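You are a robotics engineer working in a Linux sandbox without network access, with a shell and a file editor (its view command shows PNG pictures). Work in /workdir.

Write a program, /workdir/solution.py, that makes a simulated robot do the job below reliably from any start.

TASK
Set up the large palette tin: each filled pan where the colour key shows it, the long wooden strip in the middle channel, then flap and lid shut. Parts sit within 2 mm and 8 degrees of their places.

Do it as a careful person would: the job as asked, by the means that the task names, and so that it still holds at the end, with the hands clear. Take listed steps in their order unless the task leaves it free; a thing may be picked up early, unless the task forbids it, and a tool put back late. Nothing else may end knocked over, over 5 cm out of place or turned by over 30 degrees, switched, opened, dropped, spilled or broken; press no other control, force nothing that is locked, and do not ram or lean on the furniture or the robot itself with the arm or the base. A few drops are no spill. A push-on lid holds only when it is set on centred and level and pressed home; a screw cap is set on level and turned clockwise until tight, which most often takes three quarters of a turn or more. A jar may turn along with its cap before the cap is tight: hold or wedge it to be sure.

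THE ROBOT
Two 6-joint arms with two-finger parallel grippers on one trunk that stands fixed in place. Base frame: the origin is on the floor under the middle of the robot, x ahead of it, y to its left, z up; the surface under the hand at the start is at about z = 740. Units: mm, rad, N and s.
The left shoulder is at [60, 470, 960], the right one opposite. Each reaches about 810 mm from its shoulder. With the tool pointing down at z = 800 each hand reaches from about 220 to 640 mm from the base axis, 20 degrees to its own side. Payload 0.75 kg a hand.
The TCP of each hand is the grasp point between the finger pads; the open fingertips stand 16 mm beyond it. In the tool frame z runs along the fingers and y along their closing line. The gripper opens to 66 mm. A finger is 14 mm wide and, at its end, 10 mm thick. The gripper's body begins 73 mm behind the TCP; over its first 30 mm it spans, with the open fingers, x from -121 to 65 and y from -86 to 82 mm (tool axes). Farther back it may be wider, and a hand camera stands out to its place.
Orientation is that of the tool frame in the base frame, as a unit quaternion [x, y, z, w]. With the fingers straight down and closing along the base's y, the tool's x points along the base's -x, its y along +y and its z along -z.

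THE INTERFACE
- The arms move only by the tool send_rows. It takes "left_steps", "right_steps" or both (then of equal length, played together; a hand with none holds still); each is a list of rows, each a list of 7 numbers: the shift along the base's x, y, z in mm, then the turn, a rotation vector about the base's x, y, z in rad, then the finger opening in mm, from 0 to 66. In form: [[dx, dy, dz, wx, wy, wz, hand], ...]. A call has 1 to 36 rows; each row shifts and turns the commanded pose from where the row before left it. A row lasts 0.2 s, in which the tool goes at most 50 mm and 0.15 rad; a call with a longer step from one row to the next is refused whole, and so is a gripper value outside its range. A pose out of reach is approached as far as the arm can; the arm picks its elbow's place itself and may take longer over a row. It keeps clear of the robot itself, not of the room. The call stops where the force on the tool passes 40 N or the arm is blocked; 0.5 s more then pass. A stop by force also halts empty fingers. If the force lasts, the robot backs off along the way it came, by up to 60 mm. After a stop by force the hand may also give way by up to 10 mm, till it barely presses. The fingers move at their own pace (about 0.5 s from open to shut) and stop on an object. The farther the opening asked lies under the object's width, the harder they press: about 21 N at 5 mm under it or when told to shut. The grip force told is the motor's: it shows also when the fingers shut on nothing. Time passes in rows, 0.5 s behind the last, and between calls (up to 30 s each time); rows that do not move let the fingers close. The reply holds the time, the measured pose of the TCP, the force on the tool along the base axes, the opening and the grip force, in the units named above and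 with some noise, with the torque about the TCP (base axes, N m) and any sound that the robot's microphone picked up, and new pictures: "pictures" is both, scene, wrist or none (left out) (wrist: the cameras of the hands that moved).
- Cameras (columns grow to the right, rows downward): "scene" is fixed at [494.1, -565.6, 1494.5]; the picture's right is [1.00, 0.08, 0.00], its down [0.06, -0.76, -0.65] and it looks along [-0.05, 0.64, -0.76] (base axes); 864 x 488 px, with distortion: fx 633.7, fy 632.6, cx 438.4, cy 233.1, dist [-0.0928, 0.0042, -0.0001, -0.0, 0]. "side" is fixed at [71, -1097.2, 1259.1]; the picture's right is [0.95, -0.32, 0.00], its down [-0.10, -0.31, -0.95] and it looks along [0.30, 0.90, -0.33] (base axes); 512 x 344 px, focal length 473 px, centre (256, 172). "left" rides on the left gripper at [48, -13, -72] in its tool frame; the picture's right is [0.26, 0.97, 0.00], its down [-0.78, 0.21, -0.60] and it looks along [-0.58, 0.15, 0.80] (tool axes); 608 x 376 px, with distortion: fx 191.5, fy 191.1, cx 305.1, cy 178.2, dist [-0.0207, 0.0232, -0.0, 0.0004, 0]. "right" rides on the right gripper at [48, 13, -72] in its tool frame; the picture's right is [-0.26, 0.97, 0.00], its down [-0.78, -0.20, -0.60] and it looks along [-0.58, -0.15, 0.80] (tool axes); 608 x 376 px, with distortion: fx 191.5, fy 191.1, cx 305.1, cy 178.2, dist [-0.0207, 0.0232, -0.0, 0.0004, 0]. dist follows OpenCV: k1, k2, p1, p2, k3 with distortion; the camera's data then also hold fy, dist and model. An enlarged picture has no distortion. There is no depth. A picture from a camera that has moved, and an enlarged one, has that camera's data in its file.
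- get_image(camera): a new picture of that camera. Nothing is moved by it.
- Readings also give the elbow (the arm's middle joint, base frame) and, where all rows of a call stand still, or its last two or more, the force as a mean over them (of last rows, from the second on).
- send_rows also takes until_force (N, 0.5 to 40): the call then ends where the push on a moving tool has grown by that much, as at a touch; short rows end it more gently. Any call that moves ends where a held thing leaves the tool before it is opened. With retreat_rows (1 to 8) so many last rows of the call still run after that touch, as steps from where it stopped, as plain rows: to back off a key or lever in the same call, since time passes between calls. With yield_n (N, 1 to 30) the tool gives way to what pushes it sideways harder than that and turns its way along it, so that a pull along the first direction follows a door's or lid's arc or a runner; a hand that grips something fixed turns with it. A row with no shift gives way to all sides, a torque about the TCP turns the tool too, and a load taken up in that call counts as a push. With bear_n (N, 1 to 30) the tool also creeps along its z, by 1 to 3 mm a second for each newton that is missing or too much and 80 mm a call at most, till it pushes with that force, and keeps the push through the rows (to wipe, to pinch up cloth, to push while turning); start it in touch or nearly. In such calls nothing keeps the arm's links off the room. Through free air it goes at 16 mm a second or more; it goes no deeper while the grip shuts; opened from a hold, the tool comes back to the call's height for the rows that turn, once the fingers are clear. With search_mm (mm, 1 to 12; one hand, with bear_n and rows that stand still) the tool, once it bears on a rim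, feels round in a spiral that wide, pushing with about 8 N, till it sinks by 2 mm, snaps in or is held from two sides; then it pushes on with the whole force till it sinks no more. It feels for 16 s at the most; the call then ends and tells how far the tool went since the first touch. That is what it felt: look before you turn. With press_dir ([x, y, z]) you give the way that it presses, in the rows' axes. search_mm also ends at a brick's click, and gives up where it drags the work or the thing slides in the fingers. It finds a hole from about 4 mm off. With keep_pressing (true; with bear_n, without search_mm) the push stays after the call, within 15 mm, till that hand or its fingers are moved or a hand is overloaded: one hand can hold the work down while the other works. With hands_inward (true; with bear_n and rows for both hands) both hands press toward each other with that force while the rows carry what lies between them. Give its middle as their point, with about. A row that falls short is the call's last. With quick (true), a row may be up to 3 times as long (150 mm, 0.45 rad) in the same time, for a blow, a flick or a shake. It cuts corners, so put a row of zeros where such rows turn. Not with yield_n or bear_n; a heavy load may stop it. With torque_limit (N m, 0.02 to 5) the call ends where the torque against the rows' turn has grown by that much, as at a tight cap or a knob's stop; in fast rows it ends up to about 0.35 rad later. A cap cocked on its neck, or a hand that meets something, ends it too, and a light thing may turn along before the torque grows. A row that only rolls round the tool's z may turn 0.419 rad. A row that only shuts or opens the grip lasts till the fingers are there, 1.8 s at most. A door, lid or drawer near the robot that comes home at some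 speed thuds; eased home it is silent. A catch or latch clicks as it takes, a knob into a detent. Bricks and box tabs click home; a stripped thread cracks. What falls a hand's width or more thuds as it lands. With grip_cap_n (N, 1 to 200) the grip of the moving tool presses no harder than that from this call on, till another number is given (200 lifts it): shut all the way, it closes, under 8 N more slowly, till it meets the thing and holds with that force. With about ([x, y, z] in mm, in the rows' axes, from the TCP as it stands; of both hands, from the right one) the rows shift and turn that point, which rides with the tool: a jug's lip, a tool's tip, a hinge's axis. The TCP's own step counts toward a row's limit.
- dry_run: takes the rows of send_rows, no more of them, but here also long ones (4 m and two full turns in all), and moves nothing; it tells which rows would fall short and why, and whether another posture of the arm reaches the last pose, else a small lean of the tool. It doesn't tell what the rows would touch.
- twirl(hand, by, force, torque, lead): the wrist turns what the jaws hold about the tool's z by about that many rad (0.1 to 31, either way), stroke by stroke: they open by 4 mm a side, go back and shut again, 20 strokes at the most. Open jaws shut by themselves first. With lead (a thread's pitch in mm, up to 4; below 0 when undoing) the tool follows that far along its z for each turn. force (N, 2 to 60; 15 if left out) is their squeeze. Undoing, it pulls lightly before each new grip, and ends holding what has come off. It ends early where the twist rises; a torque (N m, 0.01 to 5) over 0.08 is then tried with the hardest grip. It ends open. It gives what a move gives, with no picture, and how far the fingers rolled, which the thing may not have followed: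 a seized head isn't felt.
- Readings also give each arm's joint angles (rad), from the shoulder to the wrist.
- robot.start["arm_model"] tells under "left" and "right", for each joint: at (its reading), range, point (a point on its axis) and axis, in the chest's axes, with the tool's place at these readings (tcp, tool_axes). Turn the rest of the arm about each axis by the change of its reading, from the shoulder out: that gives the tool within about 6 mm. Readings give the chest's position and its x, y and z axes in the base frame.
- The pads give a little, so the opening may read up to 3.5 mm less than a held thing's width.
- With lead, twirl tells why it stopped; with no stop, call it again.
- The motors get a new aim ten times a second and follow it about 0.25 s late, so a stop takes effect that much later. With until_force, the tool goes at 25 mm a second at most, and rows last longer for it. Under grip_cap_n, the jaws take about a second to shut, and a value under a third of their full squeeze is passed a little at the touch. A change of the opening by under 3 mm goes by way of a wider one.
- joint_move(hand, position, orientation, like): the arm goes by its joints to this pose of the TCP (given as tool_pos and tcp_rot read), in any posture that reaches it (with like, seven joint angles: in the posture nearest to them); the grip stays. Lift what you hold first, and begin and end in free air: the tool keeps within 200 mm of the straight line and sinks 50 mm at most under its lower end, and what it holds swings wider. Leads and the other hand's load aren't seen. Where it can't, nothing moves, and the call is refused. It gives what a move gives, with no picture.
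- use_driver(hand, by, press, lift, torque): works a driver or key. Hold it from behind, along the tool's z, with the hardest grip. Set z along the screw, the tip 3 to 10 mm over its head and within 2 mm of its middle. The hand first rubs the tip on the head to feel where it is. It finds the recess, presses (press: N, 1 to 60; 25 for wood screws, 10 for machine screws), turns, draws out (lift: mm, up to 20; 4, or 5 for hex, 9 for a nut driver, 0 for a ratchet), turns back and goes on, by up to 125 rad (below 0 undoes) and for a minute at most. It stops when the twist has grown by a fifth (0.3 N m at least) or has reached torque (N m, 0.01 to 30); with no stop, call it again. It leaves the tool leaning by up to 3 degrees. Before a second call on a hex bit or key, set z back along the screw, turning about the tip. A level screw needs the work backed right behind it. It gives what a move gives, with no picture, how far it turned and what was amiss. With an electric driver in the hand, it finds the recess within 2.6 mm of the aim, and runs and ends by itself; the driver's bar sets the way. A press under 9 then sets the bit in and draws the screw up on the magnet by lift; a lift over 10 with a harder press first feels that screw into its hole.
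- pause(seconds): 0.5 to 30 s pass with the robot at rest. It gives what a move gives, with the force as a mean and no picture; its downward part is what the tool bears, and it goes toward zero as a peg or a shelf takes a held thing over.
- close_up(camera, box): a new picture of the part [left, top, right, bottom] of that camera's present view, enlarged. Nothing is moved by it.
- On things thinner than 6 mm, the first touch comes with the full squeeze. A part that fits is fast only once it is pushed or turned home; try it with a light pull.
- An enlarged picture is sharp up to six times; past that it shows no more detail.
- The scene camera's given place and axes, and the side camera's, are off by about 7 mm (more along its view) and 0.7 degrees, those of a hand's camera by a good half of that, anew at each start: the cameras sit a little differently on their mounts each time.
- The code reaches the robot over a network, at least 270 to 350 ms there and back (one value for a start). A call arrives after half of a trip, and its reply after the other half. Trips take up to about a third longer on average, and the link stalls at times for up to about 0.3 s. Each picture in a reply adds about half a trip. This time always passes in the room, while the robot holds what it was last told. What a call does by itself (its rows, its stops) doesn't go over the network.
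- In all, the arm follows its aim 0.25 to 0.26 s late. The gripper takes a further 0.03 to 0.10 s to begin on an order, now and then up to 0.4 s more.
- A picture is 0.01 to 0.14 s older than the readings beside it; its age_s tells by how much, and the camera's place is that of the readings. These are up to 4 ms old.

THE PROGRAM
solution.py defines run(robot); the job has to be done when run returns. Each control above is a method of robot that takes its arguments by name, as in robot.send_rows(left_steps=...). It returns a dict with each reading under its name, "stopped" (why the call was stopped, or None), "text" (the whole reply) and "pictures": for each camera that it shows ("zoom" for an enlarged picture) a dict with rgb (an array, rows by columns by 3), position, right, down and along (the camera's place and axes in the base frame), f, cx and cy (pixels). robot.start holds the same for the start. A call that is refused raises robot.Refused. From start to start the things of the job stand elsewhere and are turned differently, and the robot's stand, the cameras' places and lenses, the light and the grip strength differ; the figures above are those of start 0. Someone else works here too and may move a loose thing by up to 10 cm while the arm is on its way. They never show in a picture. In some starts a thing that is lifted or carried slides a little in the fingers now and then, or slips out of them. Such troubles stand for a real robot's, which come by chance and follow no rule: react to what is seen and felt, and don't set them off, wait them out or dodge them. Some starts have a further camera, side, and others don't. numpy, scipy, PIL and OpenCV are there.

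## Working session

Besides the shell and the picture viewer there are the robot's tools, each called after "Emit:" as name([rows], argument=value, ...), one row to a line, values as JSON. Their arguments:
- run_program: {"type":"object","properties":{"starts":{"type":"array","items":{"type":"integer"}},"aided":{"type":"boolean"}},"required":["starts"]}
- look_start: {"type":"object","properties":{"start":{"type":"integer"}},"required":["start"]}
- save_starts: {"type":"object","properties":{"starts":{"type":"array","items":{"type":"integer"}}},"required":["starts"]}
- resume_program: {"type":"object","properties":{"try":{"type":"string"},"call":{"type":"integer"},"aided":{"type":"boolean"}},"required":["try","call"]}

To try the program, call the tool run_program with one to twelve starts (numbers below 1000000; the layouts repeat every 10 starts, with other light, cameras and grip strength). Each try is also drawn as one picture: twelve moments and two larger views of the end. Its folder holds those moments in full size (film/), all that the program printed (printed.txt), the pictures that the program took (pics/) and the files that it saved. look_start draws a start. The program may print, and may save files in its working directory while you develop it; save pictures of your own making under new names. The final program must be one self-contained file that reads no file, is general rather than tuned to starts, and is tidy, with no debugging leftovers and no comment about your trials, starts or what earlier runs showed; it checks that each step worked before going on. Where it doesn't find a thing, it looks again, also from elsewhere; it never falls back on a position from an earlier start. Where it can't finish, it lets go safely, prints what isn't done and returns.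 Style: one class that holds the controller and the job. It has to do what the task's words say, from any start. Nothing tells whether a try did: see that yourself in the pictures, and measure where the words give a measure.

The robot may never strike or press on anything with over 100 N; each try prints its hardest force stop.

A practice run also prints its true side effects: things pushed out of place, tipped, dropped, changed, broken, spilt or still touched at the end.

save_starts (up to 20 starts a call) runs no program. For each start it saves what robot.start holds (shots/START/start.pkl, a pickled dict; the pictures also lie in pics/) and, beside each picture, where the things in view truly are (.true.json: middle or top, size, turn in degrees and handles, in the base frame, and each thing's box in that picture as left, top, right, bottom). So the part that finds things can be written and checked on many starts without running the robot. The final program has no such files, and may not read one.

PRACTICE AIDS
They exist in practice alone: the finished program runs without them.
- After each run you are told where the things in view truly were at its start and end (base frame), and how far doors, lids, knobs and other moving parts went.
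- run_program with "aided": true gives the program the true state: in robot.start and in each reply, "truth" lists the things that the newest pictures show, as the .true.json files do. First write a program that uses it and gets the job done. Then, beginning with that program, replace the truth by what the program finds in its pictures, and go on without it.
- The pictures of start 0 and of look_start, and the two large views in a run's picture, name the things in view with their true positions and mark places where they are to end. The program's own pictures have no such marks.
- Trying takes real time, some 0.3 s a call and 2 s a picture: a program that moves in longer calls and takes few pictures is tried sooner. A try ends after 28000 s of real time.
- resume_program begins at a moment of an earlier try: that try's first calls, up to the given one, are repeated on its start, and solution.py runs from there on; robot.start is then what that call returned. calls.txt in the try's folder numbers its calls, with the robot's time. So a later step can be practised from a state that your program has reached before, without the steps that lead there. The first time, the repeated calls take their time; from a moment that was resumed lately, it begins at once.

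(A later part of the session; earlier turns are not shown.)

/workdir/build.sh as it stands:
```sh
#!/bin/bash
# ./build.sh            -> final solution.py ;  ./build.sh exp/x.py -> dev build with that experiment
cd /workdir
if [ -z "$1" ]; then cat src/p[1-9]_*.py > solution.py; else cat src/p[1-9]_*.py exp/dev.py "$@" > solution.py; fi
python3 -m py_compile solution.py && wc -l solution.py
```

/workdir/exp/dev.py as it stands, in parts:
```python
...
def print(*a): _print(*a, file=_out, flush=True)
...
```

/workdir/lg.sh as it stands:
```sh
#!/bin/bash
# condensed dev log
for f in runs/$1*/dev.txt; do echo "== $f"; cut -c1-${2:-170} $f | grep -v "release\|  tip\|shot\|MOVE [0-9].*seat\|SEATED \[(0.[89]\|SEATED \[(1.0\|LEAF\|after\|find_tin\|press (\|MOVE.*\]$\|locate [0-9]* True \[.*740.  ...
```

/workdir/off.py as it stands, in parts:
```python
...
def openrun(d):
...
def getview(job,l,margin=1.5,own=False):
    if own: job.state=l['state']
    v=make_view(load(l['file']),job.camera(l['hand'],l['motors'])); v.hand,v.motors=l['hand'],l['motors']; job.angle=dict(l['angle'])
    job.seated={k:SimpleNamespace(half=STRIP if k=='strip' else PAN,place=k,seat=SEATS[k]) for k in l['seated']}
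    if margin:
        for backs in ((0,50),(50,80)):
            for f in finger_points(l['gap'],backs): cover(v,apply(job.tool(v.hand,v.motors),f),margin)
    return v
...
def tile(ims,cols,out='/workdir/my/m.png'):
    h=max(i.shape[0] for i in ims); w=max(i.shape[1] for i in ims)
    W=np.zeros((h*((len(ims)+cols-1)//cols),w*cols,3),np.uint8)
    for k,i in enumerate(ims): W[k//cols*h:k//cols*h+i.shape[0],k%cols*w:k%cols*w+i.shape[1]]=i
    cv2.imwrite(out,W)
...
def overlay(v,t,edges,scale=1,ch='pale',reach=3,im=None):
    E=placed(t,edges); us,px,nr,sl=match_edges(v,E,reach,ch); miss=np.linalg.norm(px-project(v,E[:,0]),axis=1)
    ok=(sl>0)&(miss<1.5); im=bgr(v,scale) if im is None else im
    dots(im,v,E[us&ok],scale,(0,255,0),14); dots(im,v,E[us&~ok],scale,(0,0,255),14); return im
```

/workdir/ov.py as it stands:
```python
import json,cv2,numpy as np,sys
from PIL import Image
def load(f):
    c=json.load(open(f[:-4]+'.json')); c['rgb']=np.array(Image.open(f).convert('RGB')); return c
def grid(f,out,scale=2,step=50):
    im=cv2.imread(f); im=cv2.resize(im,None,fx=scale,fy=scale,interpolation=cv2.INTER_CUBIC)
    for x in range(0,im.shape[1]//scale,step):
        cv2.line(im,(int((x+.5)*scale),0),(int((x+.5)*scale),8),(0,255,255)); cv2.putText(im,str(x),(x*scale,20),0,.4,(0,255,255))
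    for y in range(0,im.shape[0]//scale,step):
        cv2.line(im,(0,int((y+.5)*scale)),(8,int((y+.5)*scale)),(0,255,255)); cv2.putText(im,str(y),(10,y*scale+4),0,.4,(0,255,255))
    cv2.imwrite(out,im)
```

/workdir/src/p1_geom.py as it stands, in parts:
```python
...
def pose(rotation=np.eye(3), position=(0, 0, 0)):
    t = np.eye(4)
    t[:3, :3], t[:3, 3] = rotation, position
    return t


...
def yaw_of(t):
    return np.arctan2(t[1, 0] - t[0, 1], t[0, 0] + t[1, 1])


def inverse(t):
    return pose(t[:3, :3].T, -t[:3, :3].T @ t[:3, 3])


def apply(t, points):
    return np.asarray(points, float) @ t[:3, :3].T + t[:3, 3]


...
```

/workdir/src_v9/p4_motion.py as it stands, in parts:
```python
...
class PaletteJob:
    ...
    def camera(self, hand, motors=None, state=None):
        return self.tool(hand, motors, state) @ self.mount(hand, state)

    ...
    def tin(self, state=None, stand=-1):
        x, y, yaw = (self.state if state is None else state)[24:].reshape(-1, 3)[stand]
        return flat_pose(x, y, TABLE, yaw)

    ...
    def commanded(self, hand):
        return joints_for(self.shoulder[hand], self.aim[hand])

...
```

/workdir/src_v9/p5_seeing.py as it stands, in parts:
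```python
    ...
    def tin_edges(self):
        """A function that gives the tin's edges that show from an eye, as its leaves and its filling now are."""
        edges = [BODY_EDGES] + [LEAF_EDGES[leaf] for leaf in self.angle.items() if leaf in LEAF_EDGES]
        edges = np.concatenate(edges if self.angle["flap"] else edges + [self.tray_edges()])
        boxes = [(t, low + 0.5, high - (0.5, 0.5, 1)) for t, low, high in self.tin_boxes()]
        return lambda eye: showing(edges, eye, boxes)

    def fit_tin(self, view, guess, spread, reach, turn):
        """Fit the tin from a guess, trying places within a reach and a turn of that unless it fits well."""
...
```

```bash
cd /workdir; grep -E "RESULT|!!|'lid', True|after|Trace|Error" runs/039_start208/dev.txt | grep -v "after 6\|after 5\|after 4" | sed "s/'cost.*}//; s/the commanded pose.*//; s/send_rows stopped in//; s/'//g; s/heading: 0,//; s/side: //" | cut -c1-150
```

```text
[1607s #9] LEAF left c 2.4 {-1, radius: 80,  first: 0.7, last: 1.3, lean: 0.15,  [ 0.8  1.  -3.1] 2.5 F 3.7
  !! call 10  row 13 (left hand): the held thing left the tool; 
[1613s #12]    after 0.4 18.6
[1621s #15] RESULT [(0, 2.5, 3.4), (0, 2.5, 3.7)] angle 0 tin moved [ 8.7 -3.2 -3.3]
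[1636s #21] LEAF left c 2.8 {-1, radius: 62,  first: 0.7, last: 1.3, lean: 0,  [ 1.4  1.4 -2.4] 1.6 F 5.7
[1642s #22]    after 2.0 4.7
[1654s #26] RESULT [(0, 1.6, 5.2), (0, 1.6, 5.7)] angle 85 tin moved [ 0.4  4.9 -2.1]
[1712s #45] LEAF left c 1.9 {-1, radius: 80,  first: 0.7, last: 1.3, lean: 0,  [ 1.4  1.5 -2.2] 1.8 F 3.6
[1717s #46]    after 2.0 1.2
[1728s #50] RESULT [(0, 1.8, 4.0), (0, 1.8, 3.6)] angle 91 tin moved [ 0.4 -0.2  0. ]
[1793s #71] LEAF left c 1.9 {-1, radius: 80,  first: 0.7, last: 1.3, lean: 0,  [ 2.3  0.1 -2.1] 1.5 F 3.3
[1798s #72]    after 1.8 2.4
[1809s #76] RESULT [(0, 1.5, 3.9), (0, 1.5, 3.3)] angle 92 tin moved [ 0.2 -0.  -0.1]
[1864s #93] LEAF left c 1.9 {-1, radius: 80,  first: 0.7, last: 1.3, lean: 0,  [ 2.1  0.8 -2.4] 1.9 F 2.1
[1870s #94]    after 1.9 2.4
[1881s #98] RESULT [(0, 1.9, 3.9), (0, 1.9, 2.1)] angle 91 tin moved [ 0.6 -0.1 -0.1]
[1941s #117] LEAF left c 1.8 {-1, radius: 80,  first: 0.7, last: 1.3, lean: 0,  [ 0.9  0.8 -2.6] 2.0 F 1.8
[1946s #118]    after 2.0 2.3
[1958s #122] RESULT [(0, 2.0, 2.4), (0, 2.0, 1.8)] angle 92 tin moved [ 0.5  0.4 -0.2]
[2018s #141] LEAF left c 1.8 {-1, radius: 80,  first: 0.7, last: 1.3, lean: 0,  [ 1.3  1.3 -2.7] 1.9 F 3.4
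[2023s #142]    after 1.8 2.2
[2034s #146] RESULT [(0, 1.8, 4.1), (0, 1.9, 3.4)] angle 91 tin moved [ 0.1  0.8 -0.1]
[2087s #162] LEAF left c 1.7 {-1, radius: 80,  first: 0.7, last: 1.3, lean: 0,  [ 1.7  1.4 -2.7] 1.7 F 2.1
[2092s #163]    after 1.7 2.6
[2104s #167] RESULT [(0, 1.7, 2.5), (0, 1.7, 2.1)] angle 90 tin moved [ 0.4  2.5 -1.5]
[2161s #185] LEAF left c 1.6 {-1, radius: 80,  first: 0.7, last: 1.3, lean: 0,  [ 1.5  0.8 -3.4] 1.6 F 2.3
[2166s #186]    after 1.6 2.9
[2177s #190] RESULT [(0, 1.2, 24.0), (0, 1.6, 2.3)] angle 91 tin moved [ 0.5 -0.4 -0.1]
[2238s #209] LEAF left c 1.6 {-1, radius: 80,  first: 0.7, last: 1.3, lean: 0,  [ 0.1  0.9 -2.4] 1.5 F 3.7
[2243s #210]    after 1.9 2.3
[2254s #214] RESULT [(0, 1.5, 3.9), (0, 1.5, 3.7)] angle 91 tin moved [-0.1  1.2 -0.5]
[2314s #233] LEAF left c 1.5 {-1, radius: 80,  first: 0.7, last: 1.3, lean: 0,  [ 2.2  0.9 -2.2] 1.6 F 3.9
[2319s #234]    after 2.1 2.1
[2330s #238] RESULT [(0, 1.6, 3.3), (0, 1.6, 3.9)] angle 92 tin moved [ 0.   0.4 -0.2]
[2391s #257] LEAF left c 1.5 {-1, radius: 80,  first: 0.7, last: 1.3, lean: 0,  [ 0.6  0.9 -1.8] 1.8 F 3.8
[2396s #258]    after 1.6 2.8
[2407s #262] RESULT [(0, 1.7, 3.8), (0, 1.8, 3.8)] angle 91 tin moved [ 0.9  0.8 -0.3]
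[2466s #280] LEAF left c 1.4 {-1, radius: 80,  first: 0.7, last: 1.3, lean: 0,  [ 1.8  1.7 -1.7] 1.7 F 3.5
[2471s #281]    after 1.7 2.4
[2482s #285] RESULT [(0, 1.7, 3.6), (0, 1.7, 3.5)] angle 91 tin moved [ 0.2  0.6 -0.3]
[2550s #307] LEAF left c 1.4 {-1, radius: 80,  first: 0.7, last: 1.3, lean: 0,  [ 1.2  1.7 -0.9] 1.5 F 3.9
[2555s #308]    after 1.9 2.5
[2566s #312] RESULT [(0, 1.5, 4.1), (0, 1.5, 3.9)] angle 92 tin moved [ 1.2  0.9 -0.2]
```

```bash
cd /workdir; head -12 runs/039_start208/dev.txt | cut -c1-120; head -8 runs/038_start208/dev.txt | cut -c1-120; grep -E "STAND|LEAF|see_leaf" runs/037_start208/dev.txt | tail -22 | cut -c1-70; cat > t82.py <<'EOF'
from off import *
job,L=openrun(sys.argv[1]); ims=[]
for n in map(int,sys.argv[2:]):
    i=[k for k,l in enumerate(L) if l['n']==n][0]; job.state=L[i+1]['state']; v=getview(job,L[i],1.5)
    f=job.fit_tin(v,job.tin(),np.array((4,4,.8,.004,.004,.04)),28,.155); print(n,L[i]['hand'],f.pose[:3,3],np.degrees(yaw_of(f.pose)),f.share,f.count)
    ims.append(overlay(v,f.pose,job.tin_edges()(apply(inverse(f.pose),v.camera[:3,3]))))
tile(ims,2)
EOF
python3 t82.py 037_start208 627 630 640 646
```

```text
[1597s #5]   NEW STAND [438.8 -45.5 -93.3] [ 9.  -3.2]
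[1607s #9] LEAF left c 2.4 {'side': -1, 'radius': 80, 'heading': 0, 'first': 0.7, 'last': 1.3, 'lean': 0.15, 'cost': 1.9
  !! call 10 send_rows stopped in row 13 (left hand): the held thing left the tool; the commanded pose is now the measur
[1613s #12]    after 0.4 18.6
[1621s #15]   see_leaf lid 0 (0.99, 128)
[1621s #15] RESULT [(0, 2.5, 3.4), (0, 2.5, 3.7)] angle 0 tin moved [ 8.7 -3.2 -3.3]
[1636s #21] LEAF left c 2.8 {'side': -1, 'radius': 62, 'heading': 0, 'first': 0.7, 'last': 1.3, 'lean': 0, 'cost': 2.4, 
[1642s #22]    after 2.0 4.7
[1654s #26]   NEW STAND [438.9 -40.6 -95.3] [0.6 5. ]
[1654s #26]   see_leaf lid 85 (0.98, 111)
[1654s #26] RESULT [(0, 1.6, 5.2), (0, 1.6, 5.7)] angle 85 tin moved [ 0.4  4.9 -2.1]
[1669s #30] LEAF right c 0.0 {'side': -1, 'radius': 70, 'flip': 1, 'roll': 1, 'axis': [0.0, 0.55, -0.84], 'cost': 0.0, '
[1597s #5]   NEW STAND [438.9 -45.5 -93.3] [ 9.1 -3.1]
[1605s #8] LEAF left c 2.4 {'side': -1, 'radius': 80, 'heading': 0, 'first': 0.7, 'last': 1.3, 'lean': 0.15, 'cost': 1.9
  !! call 9 send_rows stopped in row 12 (left hand): the held thing left the tool; the commanded pose is now the measure
[1611s #11]    after 0.0 18.6
[1620s #14]   see_leaf lid 0 (0.99, 125)
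[1620s #14] RESULT cap 2 angle 0 tin moved [ 9.2 -3.4 -3.5]
[1634s #19] LEAF left c 2.4 {'side': -1, 'radius': 80, 'heading': 0, 'first': 0.7, 'last': 1.3, 'lean': 0.15, 'cost': 1.
  !! call 20 send_rows stopped in row 19 (left hand): the held thing left the tool; the commanded pose is now the measur
[8s #4]   NEW STAND [420.6 -38.3 -87.8] 0
[872s #349]   NEW STAND [426.8 -42.3 -88.3] [-0.  -1.6]
[1103s #434] LEAF right c 0.3 {'side': -1, 'radius': 70, 'flip': -1, '
[1116s #440]   NEW STAND [429.  -42.9 -89.6] [ 2.4 -0.9]
[1116s #440]   see_leaf flap 84 (0.96, 273)
[1296s #501] LEAF left c 0.3 {'side': -1, 'radius': 82, 'flip': 1, 'ro
[1313s #507]   see_leaf flap 0 (1.0, 199)
[1558s #611] LEAF left c 0.3 {'side': -1, 'radius': 82, 'flip': 1, 'ro
[1576s #617]   see_leaf flap 84 (1.0, 197)
[1583s #621] LEAF left c 0.2 {'side': -1, 'radius': 70, 'flip': -1, 'r
[1600s #627]   see_leaf flap 180 (1.0, 197)
[1607s #630]   NEW STAND [434.7 -43.  -90.5] [ 4.9 -0.6]
[1615s #633] LEAF left c 2.4 {'side': -1, 'radius': 80, 'heading': 0, 
[1630s #640]   see_leaf lid 0 (0.99, 125)
[1651s #649] LEAF left c 2.7 {'side': -1, 'radius': 62, 'heading': 0, 
[1667s #656]   see_leaf lid 0 (0.99, 124)
[1686s #663] LEAF left c 3.5 {'side': -1, 'radius': 80, 'heading': 0, 
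[1701s #670]   see_leaf lid 0 (0.99, 125)
[1720s #677] LEAF left c 3.7 {'side': -1, 'radius': 62, 'heading': 0, 
[1739s #685]   see_leaf lid 84 (0.99, 124)
[1753s #690] LEAF right c 0.0 {'side': -1, 'radius': 70, 'flip': -1, '
627 left [434.68 -42.73 740.13] -90.62824896223744 1.0 197
630 left [434.51 -43.12 739.39] -90.33147553133905 0.896551724137931 156
640 left [433.29 -42.2  741.05] -90.49590923105369 0.9920634920634921 125Traceback (most recent call last):
  File "/workdir/t82.py", line 4, in <module>
    i=[k for k,l in enumerate(L) if l['n']==n][0]; job.state=L[i+1]['state']; v=getview(job,L[i],1.5)
      ~~~~~~~~~~~~~~~~~~~~~~~~~~~~~~~~~~~~~~~~^^^
IndexError: list index out of range
```

```bash
cd /workdir; ./build.sh && python3 lint.py; rm -rf src_v10; cp -r src src_v10; ./build.sh exp/y7.py; cat > ok.sh <<'EOF'
#!/bin/bash
for d in runs/$1*; do echo "$d: $(grep -c 'heard: click' $d/dev.txt) click, slips $(grep -c 'left the tool' $d/dev.txt); $(grep -E 'Stopped|Not done|filled and shut|Error' $d/dev.txt | tr '\n' ' ') $(tail -1 $d/dev.txt)"; done
./lg.sh $1 130 | grep -E "==|!!|PUT|find_tin|False False|failed [0-9]\.|reach_down|travel failed|settle|ALL_SIT False|unseen" | sed "s/send_rows stopped in//; s/; the commanded.*//" | cut -c1-110
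EOF
chmod +x ok.sh
```

```text
2291 solution.py
unused in edge_places {'rating'}
field warm 158
field lit 158
2428 solution.py
```

Emit:
run_program(starts=[220,221,222,223,224,225,226,227,228,229,232,234])

```text
start 220: the program ran to its end; ended at 1491 s after 624 calls; force stops 0; side effects: none; picture: runs/040_start220/film.png
truly, at the start (base frame, mm): large palette tin middle [434.0, -51.0, 748.0], turned -89.0 degrees; filled pan middle [250.0, 48.0, 745.0], turned 48.0 degrees; filled pan middle [331.0, -127.0, 745.0], turned 157.0 degrees; filled pan middle [441.0, 114.0, 745.0], turned -149.0 degrees; filled pan middle [284.0, -80.0, 745.0], turned 42.0 degrees; filled pan middle [522.0, -162.0, 745.0], turned -85.0 degrees; filled pan middle [285.0, -205.0, 745.0], turned 85.0 degrees; filled pan middle [269.0, 125.0, 745.0], turned -70.0 degrees; filled pan middle [323.0, 78.0, 745.0], turned -160.0 degrees; filled pan middle [460.0, -169.0, 745.0], turned -65.0 degrees; filled pan middle [433.0, -227.0, 745.0], turned 94.0 degrees; filled pan middle [580.0, -189.0, 745.0], turned 66.0 degrees; filled pan middle [380.0, -179.0, 745.0], turned -61.0 degrees; filled pan middle [563.0, 106.0, 745.0], turned 106.0 degrees; long wooden strip middle [444.0, 67.0, 745.0], turned 3.0 degrees; large tin flap middle [337.0, -54.0, 757.0], turned to 180.0 degrees (shut 0.0, open 180.0)
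truly, at the end (base frame, mm): large palette tin middle [436.0, -52.0, 748.0], turned -90.0 degrees; filled pan middle [461.0, 13.0, 748.0], turned -90.0 degrees; filled pan middle [461.0, -8.0, 748.0], turned 90.0 degrees; filled pan middle [461.0, -29.0, 748.0], turned -90.0 degrees; filled pan middle [461.0, -51.0, 748.0], turned 90.0 degrees; filled pan middle [461.0, -73.0, 748.0], turned -90.0 degrees; filled pan middle [461.0, -94.0, 748.0], turned 90.0 degrees; filled pan middle [411.0, 13.0, 748.0], turned 90.0 degrees; filled pan middle [411.0, -8.0, 748.0], turned -90.0 degrees; filled pan middle [411.0, -30.0, 748.0], turned 90.0 degrees; filled pan middle [411.0, -51.0, 748.0], turned 90.0 degrees; filled pan middle [411.0, -73.0, 748.0], turned 90.0 degrees; filled pan middle [411.0, -95.0, 748.0], turned -90.0 degrees; filled pan middle [412.0, -116.0, 748.0], turned -90.0 degrees; long wooden strip middle [436.0, -51.0, 748.0], turned -90.0 degrees; thumb nut middle [295.0, -353.0, 746.0], turned -90.0 degrees
truly, parts that move: large tin flap turns from 0 (shut) to 180 (open) degrees: 180 at the start, 95 to 180 on the way, 95.9 at the end; large tin lid turns from 0 (shut) to 180 (open) degrees: 180 at the start, 11 to 180 on the way, 11 at the end

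start 221: the program ran to its end; ended at 1541 s after 631 calls; force stops 0; side effects: none; picture: runs/040_start221/film.png
truly, at the start (base frame, mm): large palette tin middle [441.0, -44.0, 748.0], turned -92.0 degrees; filled pan middle [294.0, 110.0, 745.0], turned 21.0 degrees; filled pan middle [405.0, -226.0, 745.0], turned -54.0 degrees; filled pan middle [351.0, 126.0, 745.0], turned 15.0 degrees; filled pan middle [245.0, -230.0, 745.0], turned 121.0 degrees; filled pan middle [552.0, -144.0, 745.0], turned -86.0 degrees; filled pan middle [511.0, -222.0, 745.0], turned -52.0 degrees; filled pan middle [268.0, -1.0, 745.0], turned -105.0 degrees; filled pan middle [320.0, 36.0, 745.0], turned -84.0 degrees; filled pan middle [305.0, -96.0, 745.0], turned 161.0 degrees; filled pan middle [390.0, -165.0, 745.0], turned -177.0 degrees; filled pan middle [520.0, 145.0, 745.0], turned 134.0 degrees; filled pan middle [338.0, -154.0, 745.0], turned 113.0 degrees; filled pan middle [452.0, 112.0, 745.0], turned 77.0 degrees; long wooden strip middle [490.0, 68.0, 745.0], turned -3.0 degrees; large tin flap middle [344.0, -41.0, 757.0], turned to 180.0 degrees (shut 0.0, open 180.0)
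truly, at the end (base frame, mm): large palette tin middle [442.0, -43.0, 748.0], turned -93.0 degrees; filled pan middle [471.0, 20.0, 748.0], turned 87.0 degrees; filled pan middle [470.0, -2.0, 748.0], turned 86.0 degrees; filled pan middle [469.0, -23.0, 748.0], turned 86.0 degrees; filled pan middle [467.0, -45.0, 748.0], turned -94.0 degrees; filled pan middle [466.0, -66.0, 748.0], turned -93.0 degrees; filled pan middle [465.0, -88.0, 748.0], turned 87.0 degrees; filled pan middle [421.0, 23.0, 748.0], turned 86.0 degrees; filled pan middle [419.0, 1.0, 748.0], turned -94.0 degrees; filled pan middle [418.0, -20.0, 748.0], turned -94.0 degrees; filled pan middle [417.0, -42.0, 748.0], turned -94.0 degrees; filled pan middle [416.0, -64.0, 748.0], turned 86.0 degrees; filled pan middle [414.0, -85.0, 748.0], turned 86.0 degrees; filled pan middle [413.0, -106.0, 748.0], turned 86.0 degrees; long wooden strip middle [442.0, -44.0, 748.0], turned -93.0 degrees; thumb nut middle [295.0, -353.0, 746.0], turned -90.0 degrees
truly, parts that move: large tin flap turns from 0 (shut) to 180 (open) degrees: 180 at the start, -0 to 180 on the way, -0 at the end; large tin lid turns from 0 (shut) to 180 (open) degrees: 180 at the start, -0 to 180 on the way, -0 at the end

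start 222: the program ran to its end; ended at 1170 s after 512 calls; force stops 0; side effects: none; picture: runs/040_start222/film.png
truly, at the start (base frame, mm): large palette tin middle [424.0, -168.0, 748.0], turned -89.0 degrees; filled pan middle [344.0, -22.0, 745.0], turned 112.0 degrees; filled pan middle [370.0, -296.0, 745.0], turned -70.0 degrees; filled pan middle [277.0, 28.0, 745.0], turned 69.0 degrees; filled pan middle [303.0, -272.0, 745.0], turned -88.0 degrees; filled pan middle [459.0, -327.0, 745.0], turned -68.0 degrees; filled pan middle [570.0, -327.0, 745.0], turned 132.0 degrees; filled pan middle [247.0, -24.0, 745.0], turned -73.0 degrees; filled pan middle [391.0, 34.0, 745.0], turned 9.0 degrees; filled pan middle [591.0, -279.0, 745.0], turned 180.0 degrees; filled pan middle [310.0, -323.0, 745.0], turned -91.0 degrees; filled pan middle [259.0, -226.0, 745.0], turned 137.0 degrees; filled pan middle [475.0, 42.0, 745.0], turned -135.0 degrees; filled pan middle [540.0, -274.0, 745.0], turned 102.0 degrees; filled pan middle [586.0, 7.0, 745.0], turned 8.0 degrees; long wooden strip middle [495.0, -44.0, 745.0], turned 5.0 degrees
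truly, at the end (base frame, mm): large palette tin middle [430.0, -160.0, 748.0], turned -90.0 degrees; filled pan middle [454.0, -95.0, 748.0], turned 90.0 degrees; filled pan middle [455.0, -117.0, 748.0], turned -90.0 degrees; filled pan middle [454.0, -139.0, 748.0], turned 90.0 degrees; filled pan middle [454.0, -161.0, 748.0], turned -90.0 degrees; filled pan middle [455.0, -182.0, 748.0], turned -90.0 degrees; filled pan middle [455.0, -204.0, 748.0], turned 90.0 degrees; filled pan middle [455.0, -225.0, 748.0], turned 90.0 degrees; filled pan middle [404.0, -96.0, 748.0], turned 90.0 degrees; filled pan middle [404.0, -117.0, 748.0], turned 90.0 degrees; filled pan middle [404.0, -139.0, 748.0], turned -90.0 degrees; filled pan middle [405.0, -161.0, 748.0], turned 90.0 degrees; filled pan middle [405.0, -182.0, 748.0], turned -90.0 degrees; filled pan middle [405.0, -204.0, 748.0], turned 90.0 degrees; filled pan middle [405.0, -225.0, 748.0], turned -90.0 degrees; long wooden strip middle [429.0, -161.0, 748.0], turned -90.0 degrees

start 223: the program ran to its end; ended at 1401 s after 606 calls; force stops 0; side effects: none; picture: runs/040_start223/film.png
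truly, at the start (base frame, mm): large palette tin middle [450.0, -108.0, 748.0], turned -89.0 degrees; filled pan middle [351.0, 53.0, 745.0], turned 96.0 degrees; filled pan middle [476.0, 58.0, 745.0], turned 82.0 degrees; filled pan middle [331.0, -7.0, 745.0], turned -47.0 degrees; filled pan middle [460.0, -285.0, 745.0], turned -161.0 degrees; filled pan middle [561.0, -204.0, 745.0], turned -75.0 degrees; filled pan middle [423.0, -231.0, 745.0], turned 166.0 degrees; filled pan middle [605.0, 63.0, 745.0], turned -35.0 degrees; filled pan middle [304.0, 97.0, 745.0], turned -169.0 degrees; filled pan middle [418.0, 69.0, 745.0], turned 142.0 degrees; filled pan middle [512.0, -284.0, 745.0], turned 140.0 degrees; filled pan middle [351.0, -193.0, 745.0], turned -81.0 degrees; filled pan middle [626.0, -284.0, 745.0], turned 171.0 degrees; filled pan middle [565.0, -260.0, 745.0], turned 163.0 degrees; filled pan middle [542.0, 73.0, 745.0], turned -148.0 degrees; long wooden strip middle [555.0, 6.0, 745.0], turned -1.0 degrees
truly, at the end (base frame, mm): large palette tin middle [453.0, -106.0, 748.0], turned -91.0 degrees; filled pan middle [479.0, -41.0, 748.0], turned 89.0 degrees; filled pan middle [479.0, -63.0, 748.0], turned 89.0 degrees; filled pan middle [479.0, -85.0, 748.0], turned 89.0 degrees; filled pan middle [479.0, -106.0, 748.0], turned 89.0 degrees; filled pan middle [478.0, -128.0, 748.0], turned 89.0 degrees; filled pan middle [477.0, -149.0, 748.0], turned 89.0 degrees; filled pan middle [477.0, -171.0, 748.0], turned 89.0 degrees; filled pan middle [429.0, -41.0, 748.0], turned 90.0 degrees; filled pan middle [429.0, -62.0, 748.0], turned 89.0 degrees; filled pan middle [428.0, -84.0, 748.0], turned 89.0 degrees; filled pan middle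 [428.0, -106.0, 748.0], turned -91.0 degrees; filled pan middle [428.0, -127.0, 748.0], turned -91.0 degrees; filled pan middle [428.0, -148.0, 748.0], turned 89.0 degrees; filled pan middle [427.0, -170.0, 748.0], turned 89.0 degrees; long wooden strip middle [453.0, -106.0, 748.0], turned -91.0 degrees

start 224: the program ran to its end; ended at 1545 s after 639 calls; force stops 0; side effects: none; picture: runs/040_start224/film.png
truly, at the start (base frame, mm): large palette tin middle [420.0, -55.0, 748.0], turned -90.0 degrees; filled pan middle [270.0, 103.0, 745.0], turned 103.0 degrees; filled pan middle [385.0, -179.0, 745.0], turned -88.0 degrees; filled pan middle [430.0, 148.0, 745.0], turned 91.0 degrees; filled pan middle [269.0, -198.0, 745.0], turned -144.0 degrees; filled pan middle [514.0, -182.0, 745.0], turned -64.0 degrees; filled pan middle [447.0, -216.0, 745.0], turned 159.0 degrees; filled pan middle [287.0, -37.0, 745.0], turned -121.0 degrees; filled pan middle [488.0, 142.0, 745.0], turned 94.0 degrees; filled pan middle [587.0, -153.0, 745.0], turned -54.0 degrees; filled pan middle [573.0, -238.0, 745.0], turned -27.0 degrees; filled pan middle [333.0, -135.0, 745.0], turned 144.0 degrees; filled pan middle [306.0, -246.0, 745.0], turned 72.0 degrees; filled pan middle [243.0, -279.0, 745.0], turned 98.0 degrees; filled pan middle [602.0, -16.0, 745.0], turned -67.0 degrees; long wooden strip middle [516.0, 63.0, 745.0], turned 0.0 degrees
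truly, at the end (base frame, mm): large palette tin middle [424.0, -42.0, 748.0], turned -90.0 degrees; filled pan middle [449.0, 23.0, 748.0], turned -90.0 degrees; filled pan middle [449.0, 2.0, 748.0], turned 90.0 degrees; filled pan middle [449.0, -20.0, 748.0], turned 90.0 degrees; filled pan middle [449.0, -42.0, 748.0], turned 90.0 degrees; filled pan middle [449.0, -63.0, 748.0], turned 90.0 degrees; filled pan middle [450.0, -85.0, 748.0], turned 90.0 degrees; filled pan middle [399.0, 23.0, 748.0], turned 90.0 degrees; filled pan middle [399.0, 1.0, 748.0], turned -90.0 degrees; filled pan middle [399.0, -20.0, 748.0], turned -90.0 degrees; filled pan middle [399.0, -42.0, 748.0], turned 90.0 degrees; filled pan middle [399.0, -64.0, 748.0], turned -90.0 degrees; filled pan middle [400.0, -85.0, 748.0], turned 90.0 degrees; filled pan middle [399.0, -107.0, 748.0], turned -90.0 degrees; long wooden strip middle [424.0, -42.0, 748.0], turned -90.0 degrees; thumb nut middle [295.0, -353.0, 746.0], turned -90.0 degrees

start 225: the program ran to its end; ended at 1336 s after 571 calls; force stops 0; side effects: none; picture: runs/040_start225/film.png
truly, at the start (base frame, mm): large palette tin middle [439.0, -4.0, 748.0], turned -95.0 degrees; filled pan middle [269.0, 122.0, 745.0], turned -175.0 degrees; filled pan middle [318.0, -127.0, 745.0], turned 146.0 degrees; filled pan middle [578.0, 174.0, 745.0], turned 156.0 degrees; filled pan middle [291.0, -12.0, 745.0], turned -171.0 degrees; filled pan middle [500.0, -137.0, 745.0], turned -106.0 degrees; filled pan middle [393.0, -182.0, 745.0], turned -23.0 degrees; filled pan middle [413.0, 176.0, 745.0], turned -67.0 degrees; filled pan middle [332.0, 196.0, 745.0], turned -144.0 degrees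; filled pan middle [327.0, 113.0, 745.0], turned 64.0 degrees; filled pan middle [498.0, -187.0, 745.0], turned 23.0 degrees; filled pan middle [425.0, -128.0, 745.0], turned -108.0 degrees; filled pan middle [449.0, -187.0, 745.0], turned 44.0 degrees; filled pan middle [584.0, -154.0, 745.0], turned -88.0 degrees; filled pan middle [464.0, 177.0, 745.0], turned -29.0 degrees; long wooden strip middle [491.0, 119.0, 745.0], turned -4.0 degrees
truly, at the end (base frame, mm): large palette tin middle [445.0, -11.0, 748.0], turned -100.0 degrees; filled pan middle [481.0, 48.0, 748.0], turned -100.0 degrees; filled pan middle [477.0, 27.0, 748.0], turned 80.0 degrees; filled pan middle [473.0, 5.0, 748.0], turned -100.0 degrees; filled pan middle [469.0, -16.0, 748.0], turned -100.0 degrees; filled pan middle [466.0, -37.0, 748.0], turned -100.0 degrees; filled pan middle [462.0, -58.0, 748.0], turned 80.0 degrees; filled pan middle [458.0, -80.0, 748.0], turned 80.0 degrees; filled pan middle [431.0, 57.0, 748.0], turned -100.0 degrees; filled pan middle [427.0, 35.0, 748.0], turned 81.0 degrees; filled pan middle [424.0, 14.0, 748.0], turned 80.0 degrees; filled pan middle [420.0, -7.0, 748.0], turned -100.0 degrees; filled pan middle [416.0, -29.0, 748.0], turned 80.0 degrees; filled pan middle [413.0, -50.0, 748.0], turned -100.0 degrees; filled pan middle [409.0, -71.0, 748.0], turned -100.0 degrees; long wooden strip middle [445.0, -12.0, 748.0], turned -100.0 degrees

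start 226: the program ran to its end; ended at 1370 s after 586 calls; force stops 0; side effects: none; picture: runs/040_start226/film.png
truly, at the start (base frame, mm): large palette tin middle [442.0, 56.0, 748.0], turned -95.0 degrees; filled pan middle [277.0, 28.0, 745.0], turned -87.0 degrees; filled pan middle [278.0, -75.0, 745.0], turned -13.0 degrees; filled pan middle [566.0, 208.0, 745.0], turned -47.0 degrees; filled pan middle [322.0, 142.0, 745.0], turned -12.0 degrees; filled pan middle [339.0, -20.0, 745.0], turned -119.0 degrees; filled pan middle [385.0, -75.0, 745.0], turned 21.0 degrees; filled pan middle [451.0, 228.0, 745.0], turned -34.0 degrees; filled pan middle [312.0, 220.0, 745.0], turned -101.0 degrees; filled pan middle [386.0, 229.0, 745.0], turned 47.0 degrees; filled pan middle [451.0, -101.0, 745.0], turned 121.0 degrees; filled pan middle [330.0, -125.0, 745.0], turned -117.0 degrees; filled pan middle [508.0, -105.0, 745.0], turned -161.0 degrees; filled pan middle [389.0, -143.0, 745.0], turned -63.0 degrees; filled pan middle [559.0, -71.0, 745.0], turned 62.0 degrees; long wooden strip middle [451.0, 171.0, 745.0], turned 2.0 degrees
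truly, at the end (base frame, mm): large palette tin middle [444.0, 61.0, 748.0], turned -94.0 degrees; filled pan middle [474.0, 123.0, 748.0], turned -94.0 degrees; filled pan middle [472.0, 101.0, 748.0], turned 86.0 degrees; filled pan middle [471.0, 80.0, 748.0], turned -94.0 degrees; filled pan middle [469.0, 58.0, 748.0], turned -94.0 degrees; filled pan middle [468.0, 37.0, 748.0], turned -94.0 degrees; filled pan middle [466.0, 15.0, 748.0], turned 86.0 degrees; filled pan middle [464.0, -6.0, 748.0], turned 85.0 degrees; filled pan middle [425.0, 127.0, 748.0], turned -94.0 degrees; filled pan middle [422.0, 105.0, 748.0], turned 86.0 degrees; filled pan middle [421.0, 83.0, 748.0], turned 86.0 degrees; filled pan middle [419.0, 62.0, 748.0], turned -94.0 degrees; filled pan middle [418.0, 41.0, 748.0], turned -95.0 degrees; filled pan middle [416.0, 19.0, 748.0], turned 85.0 degrees; filled pan middle [415.0, -3.0, 748.0], turned 86.0 degrees; long wooden strip middle [444.0, 60.0, 748.0], turned -94.0 degrees

start 227: the program ran to its end; ended at 1415 s after 603 calls; force stops 0; side effects: none; picture: runs/040_start227/film.png
truly, at the start (base frame, mm): large palette tin middle [420.0, -5.0, 748.0], turned -90.0 degrees; filled pan middle [263.0, 197.0, 745.0], turned -87.0 degrees; filled pan middle [573.0, -119.0, 745.0], turned 104.0 degrees; filled pan middle [292.0, -96.0, 745.0], turned -1.0 degrees; filled pan middle [405.0, -134.0, 745.0], turned -91.0 degrees; filled pan middle [386.0, 145.0, 745.0], turned 122.0 degrees; filled pan middle [261.0, 38.0, 745.0], turned 101.0 degrees; filled pan middle [313.0, 102.0, 745.0], turned 21.0 degrees; filled pan middle [554.0, 179.0, 745.0], turned 135.0 degrees; filled pan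 middle [494.0, -173.0, 745.0], turned -51.0 degrees; filled pan middle [288.0, -184.0, 745.0], turned -6.0 degrees; filled pan middle [514.0, -120.0, 745.0], turned -102.0 degrees; filled pan middle [339.0, -163.0, 745.0], turned 159.0 degrees; filled pan middle [281.0, 155.0, 745.0], turned 83.0 degrees; long wooden strip middle [493.0, 128.0, 745.0], turned 7.0 degrees; large tin flap middle [323.0, -5.0, 757.0], turned to 180.0 degrees (shut 0.0, open 180.0)
truly, at the end (base frame, mm): large palette tin middle [419.0, -2.0, 748.0], turned -88.0 degrees; filled pan middle [442.0, 63.0, 748.0], turned 92.0 degrees; filled pan middle [442.0, 42.0, 748.0], turned 92.0 degrees; filled pan middle [444.0, -1.0, 748.0], turned -87.0 degrees; filled pan middle [446.0, -23.0, 748.0], turned 92.0 degrees; filled pan middle [447.0, -44.0, 748.0], turned -88.0 degrees; filled pan middle [447.0, -66.0, 748.0], turned 92.0 degrees; filled pan middle [391.0, 61.0, 748.0], turned 92.0 degrees; filled pan middle [393.0, 39.0, 748.0], turned 93.0 degrees; filled pan middle [394.0, 18.0, 748.0], turned -88.0 degrees; filled pan middle [394.0, -4.0, 748.0], turned 92.0 degrees; filled pan middle [395.0, -25.0, 748.0], turned -88.0 degrees; filled pan middle [396.0, -47.0, 748.0], turned 93.0 degrees; filled pan middle [397.0, -68.0, 748.0], turned 93.0 degrees; long wooden strip middle [419.0, -3.0, 748.0], turned -88.0 degrees; thumb nut middle [295.0, -359.0, 746.0], turned -90.0 degrees
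truly, parts that move: large tin flap turns from 0 (shut) to 180 (open) degrees: 180 at the start, -0 to 180 on the way, -0 at the end; large tin lid turns from 0 (shut) to 180 (open) degrees: 180 at the start, -0 to 180 on the way, -0 at the end

start 228: the program ran to its end; ended at 1591 s after 653 calls; force stops 0; side effects: none; picture: runs/040_start228/film.png
truly, at the start (base frame, mm): large palette tin middle [427.0, -39.0, 748.0], turned -177.0 degrees; filled pan middle [374.0, 121.0, 745.0], turned 163.0 degrees; filled pan middle [296.0, -251.0, 745.0], turned 2.0 degrees; filled pan middle [583.0, 13.0, 745.0], turned 82.0 degrees; filled pan middle [256.0, -191.0, 745.0], turned -131.0 degrees; filled pan middle [446.0, -208.0, 745.0], turned -77.0 degrees; filled pan middle [599.0, -68.0, 745.0], turned -96.0 degrees; filled pan middle [359.0, 60.0, 745.0], turned 49.0 degrees; filled pan middle [289.0, -38.0, 745.0], turned 91.0 degrees; filled pan middle [535.0, -154.0, 745.0], turned -124.0 degrees; filled pan middle [586.0, -169.0, 745.0], turned -66.0 degrees; filled pan middle [365.0, -228.0, 745.0], turned 36.0 degrees; filled pan middle [309.0, -134.0, 745.0], turned -123.0 degrees; filled pan middle [249.0, -129.0, 745.0], turned 170.0 degrees; filled pan middle [322.0, 125.0, 745.0], turned 58.0 degrees; long wooden strip middle [500.0, 89.0, 745.0], turned -23.0 degrees
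truly, at the end (base frame, mm): large palette tin middle [438.0, -36.0, 748.0], turned 178.0 degrees; filled pan middle [501.0, -63.0, 748.0], turned 178.0 degrees; filled pan middle [480.0, -62.0, 748.0], turned 178.0 degrees; filled pan middle [458.0, -62.0, 748.0], turned 178.0 degrees; filled pan middle [436.0, -61.0, 748.0], turned 178.0 degrees; filled pan middle [415.0, -61.0, 748.0], turned -2.0 degrees; filled pan middle [393.0, -60.0, 748.0], turned -2.0 degrees; filled pan middle [372.0, -59.0, 748.0], turned 178.0 degrees; filled pan middle [503.0, -13.0, 748.0], turned -2.0 degrees; filled pan middle [481.0, -12.0, 748.0], turned 178.0 degrees; filled pan middle [460.0, -11.0, 748.0], turned -2.0 degrees; filled pan middle [438.0, -11.0, 748.0], turned 178.0 degrees; filled pan middle [417.0, -10.0, 748.0], turned -2.0 degrees; filled pan middle [395.0, -10.0, 748.0], turned -2.0 degrees; filled pan middle [374.0, -8.0, 748.0], turned -2.0 degrees; long wooden strip middle [437.0, -35.0, 748.0], turned -2.0 degrees

start 229: the program ran to its end; ended at 1438 s after 598 calls; force stops 0; side effects: none; picture: runs/040_start229/film.png
truly, at the start (base frame, mm): large palette tin middle [412.0, -53.0, 748.0], turned -91.0 degrees; filled pan middle [271.0, 55.0, 745.0], turned -98.0 degrees; filled pan middle [596.0, -188.0, 745.0], turned 167.0 degrees; filled pan middle [477.0, 142.0, 745.0], turned -92.0 degrees; filled pan middle [353.0, -200.0, 745.0], turned -68.0 degrees; filled pan middle [587.0, -19.0, 745.0], turned -1.0 degrees; filled pan middle [347.0, 157.0, 745.0], turned 88.0 degrees; filled pan middle [253.0, -8.0, 745.0], turned 35.0 degrees; filled pan middle [411.0, -198.0, 745.0], turned -86.0 degrees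; filled pan middle [289.0, -169.0, 745.0], turned 158.0 degrees; filled pan middle [476.0, -183.0, 745.0], turned 20.0 degrees; filled pan middle [529.0, -178.0, 745.0], turned 89.0 degrees; filled pan middle [591.0, 120.0, 745.0], turned -59.0 degrees; long wooden strip middle [507.0, 70.0, 745.0], turned -3.0 degrees; thumb nut middle [295.0, -297.0, 746.0], turned -90.0 degrees; large tin flap middle [315.0, -50.0, 757.0], turned to 180.0 degrees (shut 0.0, open 180.0)
truly, at the end (base frame, mm): large palette tin middle [413.0, -49.0, 748.0], turned -91.0 degrees; filled pan middle [440.0, 15.0, 748.0], turned 89.0 degrees; filled pan middle [438.0, -7.0, 748.0], turned 89.0 degrees; filled pan middle [439.0, -28.0, 748.0], turned -91.0 degrees; filled pan middle [438.0, -71.0, 748.0], turned -91.0 degrees; filled pan middle [437.0, -93.0, 748.0], turned 89.0 degrees; filled pan middle [437.0, -114.0, 748.0], turned 89.0 degrees; filled pan middle [389.0, -6.0, 748.0], turned -91.0 degrees; filled pan middle [389.0, -27.0, 748.0], turned -91.0 degrees; filled pan middle [388.0, -48.0, 748.0], turned 89.0 degrees; filled pan middle [388.0, -70.0, 748.0], turned -91.0 degrees; filled pan middle [387.0, -92.0, 748.0], turned 89.0 degrees; filled pan middle [386.0, -113.0, 748.0], turned -91.0 degrees; long wooden strip middle [413.0, -49.0, 748.0], turned -91.0 degrees; thumb nut middle [295.0, -353.0, 746.0], turned -90.0 degrees; thumb nut middle [295.0, -297.0, 746.0], turned -90.0 degrees
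truly, parts that move: large tin flap turns from 0 (shut) to 180 (open) degrees: 180 at the start, -0 to 180 on the way, -0 at the end; large tin lid turns from 0 (shut) to 180 (open) degrees: 180 at the start, -0 to 180 on the way, -0 at the end

start 232: the program ran to its end; ended at 1162 s after 516 calls; force stops 0; side effects: none; picture: runs/040_start232/film.png
truly, at the start (base frame, mm): large palette tin middle [424.0, -168.0, 748.0], turned -89.0 degrees; filled pan middle [344.0, -22.0, 745.0], turned 112.0 degrees; filled pan middle [370.0, -296.0, 745.0], turned -70.0 degrees; filled pan middle [277.0, 28.0, 745.0], turned 69.0 degrees; filled pan middle [303.0, -272.0, 745.0], turned -88.0 degrees; filled pan middle [459.0, -327.0, 745.0], turned -68.0 degrees; filled pan middle [570.0, -327.0, 745.0], turned 132.0 degrees; filled pan middle [247.0, -24.0, 745.0], turned -73.0 degrees; filled pan middle [391.0, 34.0, 745.0], turned 9.0 degrees; filled pan middle [591.0, -279.0, 745.0], turned 180.0 degrees; filled pan middle [310.0, -323.0, 745.0], turned -91.0 degrees; filled pan middle [259.0, -226.0, 745.0], turned 137.0 degrees; filled pan middle [475.0, 42.0, 745.0], turned -135.0 degrees; filled pan middle [540.0, -274.0, 745.0], turned 102.0 degrees; filled pan middle [586.0, 7.0, 745.0], turned 8.0 degrees; long wooden strip middle [495.0, -44.0, 745.0], turned 5.0 degrees
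truly, at the end (base frame, mm): large palette tin middle [426.0, -154.0, 748.0], turned -90.0 degrees; filled pan middle [451.0, -90.0, 748.0], turned 90.0 degrees; filled pan middle [451.0, -112.0, 748.0], turned -90.0 degrees; filled pan middle [451.0, -133.0, 748.0], turned 90.0 degrees; filled pan middle [451.0, -155.0, 748.0], turned -90.0 degrees; filled pan middle [451.0, -177.0, 748.0], turned -90.0 degrees; filled pan middle [451.0, -198.0, 748.0], turned 90.0 degrees; filled pan middle [451.0, -220.0, 748.0], turned 90.0 degrees; filled pan middle [401.0, -90.0, 748.0], turned 90.0 degrees; filled pan middle [401.0, -112.0, 748.0], turned 90.0 degrees; filled pan middle [401.0, -133.0, 748.0], turned -90.0 degrees; filled pan middle [401.0, -155.0, 748.0], turned 90.0 degrees; filled pan middle [401.0, -177.0, 748.0], turned -90.0 degrees; filled pan middle [401.0, -198.0, 748.0], turned 90.0 degrees; filled pan middle [401.0, -220.0, 748.0], turned -90.0 degrees; long wooden strip middle [426.0, -155.0, 748.0], turned -90.0 degrees

start 234: the program ran to its end; ended at 1848 s after 735 calls; force stops 0; side effects: none; picture: runs/040_start234/film.png
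truly, at the start (base frame, mm): large palette tin middle [420.0, -55.0, 748.0], turned -90.0 degrees; filled pan middle [270.0, 103.0, 745.0], turned 103.0 degrees; filled pan middle [385.0, -179.0, 745.0], turned -88.0 degrees; filled pan middle [430.0, 148.0, 745.0], turned 91.0 degrees; filled pan middle [269.0, -198.0, 745.0], turned -144.0 degrees; filled pan middle [514.0, -182.0, 745.0], turned -64.0 degrees; filled pan middle [447.0, -216.0, 745.0], turned 159.0 degrees; filled pan middle [488.0, 142.0, 745.0], turned 94.0 degrees; filled pan middle [587.0, -153.0, 745.0], turned -54.0 degrees; filled pan middle [573.0, -238.0, 745.0], turned -27.0 degrees; filled pan middle [333.0, -135.0, 745.0], turned 144.0 degrees; filled pan middle [306.0, -246.0, 745.0], turned 72.0 degrees; filled pan middle [243.0, -279.0, 745.0], turned 98.0 degrees; filled pan middle [602.0, -16.0, 745.0], turned -67.0 degrees; long wooden strip middle [516.0, 63.0, 745.0], turned 0.0 degrees; thumb nut middle [295.0, -297.0, 746.0], turned -90.0 degrees
truly, at the end (base frame, mm): large palette tin middle [421.0, -57.0, 748.0], turned -91.0 degrees; filled pan middle [447.0, 7.0, 748.0], turned -91.0 degrees; filled pan middle [447.0, -14.0, 748.0], turned 89.0 degrees; filled pan middle [446.0, -36.0, 748.0], turned 89.0 degrees; filled pan middle [446.0, -57.0, 748.0], turned 89.0 degrees; filled pan middle [446.0, -79.0, 748.0], turned 89.0 degrees; filled pan middle [445.0, -101.0, 748.0], turned 89.0 degrees; filled pan middle [397.0, 8.0, 748.0], turned -91.0 degrees; filled pan middle [397.0, -13.0, 748.0], turned -91.0 degrees; filled pan middle [397.0, -35.0, 748.0], turned -91.0 degrees; filled pan middle [396.0, -56.0, 748.0], turned 89.0 degrees; filled pan middle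 [395.0, -78.0, 748.0], turned -91.0 degrees; filled pan middle [395.0, -100.0, 748.0], turned 89.0 degrees; filled pan middle [394.0, -121.0, 748.0], turned -92.0 degrees; long wooden strip middle [421.0, -57.0, 748.0], turned -91.0 degrees; thumb nut middle [295.0, -353.0, 746.0], turned -90.0 degrees
truly, parts that move: large tin flap turns from 0 (shut) to 180 (open) degrees: 180 at the start, -0 to 180 on the way, -0 at the end; large tin lid turns from 0 (shut) to 180 (open) degrees: 180 at the start, -0 to 180 on the way, -0 at the end
```

```bash
cd /workdir; ./ok.sh 040
```

```text
runs/040_start220: 1 click, slips 0; The tin is filled and shut.  [1490s #624] DONE
runs/040_start221: 1 click, slips 0; The tin is filled and shut.  [1540s #631] DONE
runs/040_start222: 1 click, slips 0; The tin is filled and shut.  [1169s #512] DONE
runs/040_start223: 1 click, slips 0; The tin is filled and shut.  [1400s #606] DONE
runs/040_start224: 1 click, slips 1; The tin is filled and shut.  [1545s #639] DONE
runs/040_start225: 1 click, slips 0; The tin is filled and shut.  [1336s #571] DONE
runs/040_start226: 1 click, slips 0; The tin is filled and shut.  [1370s #586] DONE
runs/040_start227: 1 click, slips 1; The tin is filled and shut.  [1414s #603] DONE
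runs/040_start228: 1 click, slips 0; The tin is filled and shut.  [1590s #653] DONE
runs/040_start229: 1 click, slips 0; The tin is filled and shut.  [1438s #598] DONE
runs/040_start232: 1 click, slips 0; The tin is filled and shut.  [1161s #516] DONE
runs/040_start234: 1 click, slips 0; The tin is filled and shut.  [1847s #735] DONE
== runs/040_start220/dev.txt
[798s #348]   reach_down failed 5.8
== runs/040_start221/dev.txt
== runs/040_start222/dev.txt
== runs/040_start223/dev.txt
[905s #401]   reach_down failed 7.5
[1144s #501]   travel failed [445.6 -51.8 786.4]
[1144s #501]   PUT ASIDE True
== runs/040_start224/dev.txt
  !! call 612  row 21 (right hand): the held thing left the tool
== runs/040_start225/dev.txt
== runs/040_start226/dev.txt
[774s #345]   reach_down failed 4.2
== runs/040_start227/dev.txt
[810s #362]   reach_down failed 11.6
  !! call 449  row 7 (right hand): the held thing left the tool
[1039s #451]   settle failed
[1039s #451]   PUT ASIDE False
== runs/040_start228/dev.txt
[1285s #533]   locate strip False False [(0.31, 134)]
[1299s #539]   locate strip False False [(0.37, 166)]
== runs/040_start229/dev.txt
== runs/040_start232/dev.txt
[757s #345]   reach_down failed 4.2
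== runs/040_start234/dev.txt
```

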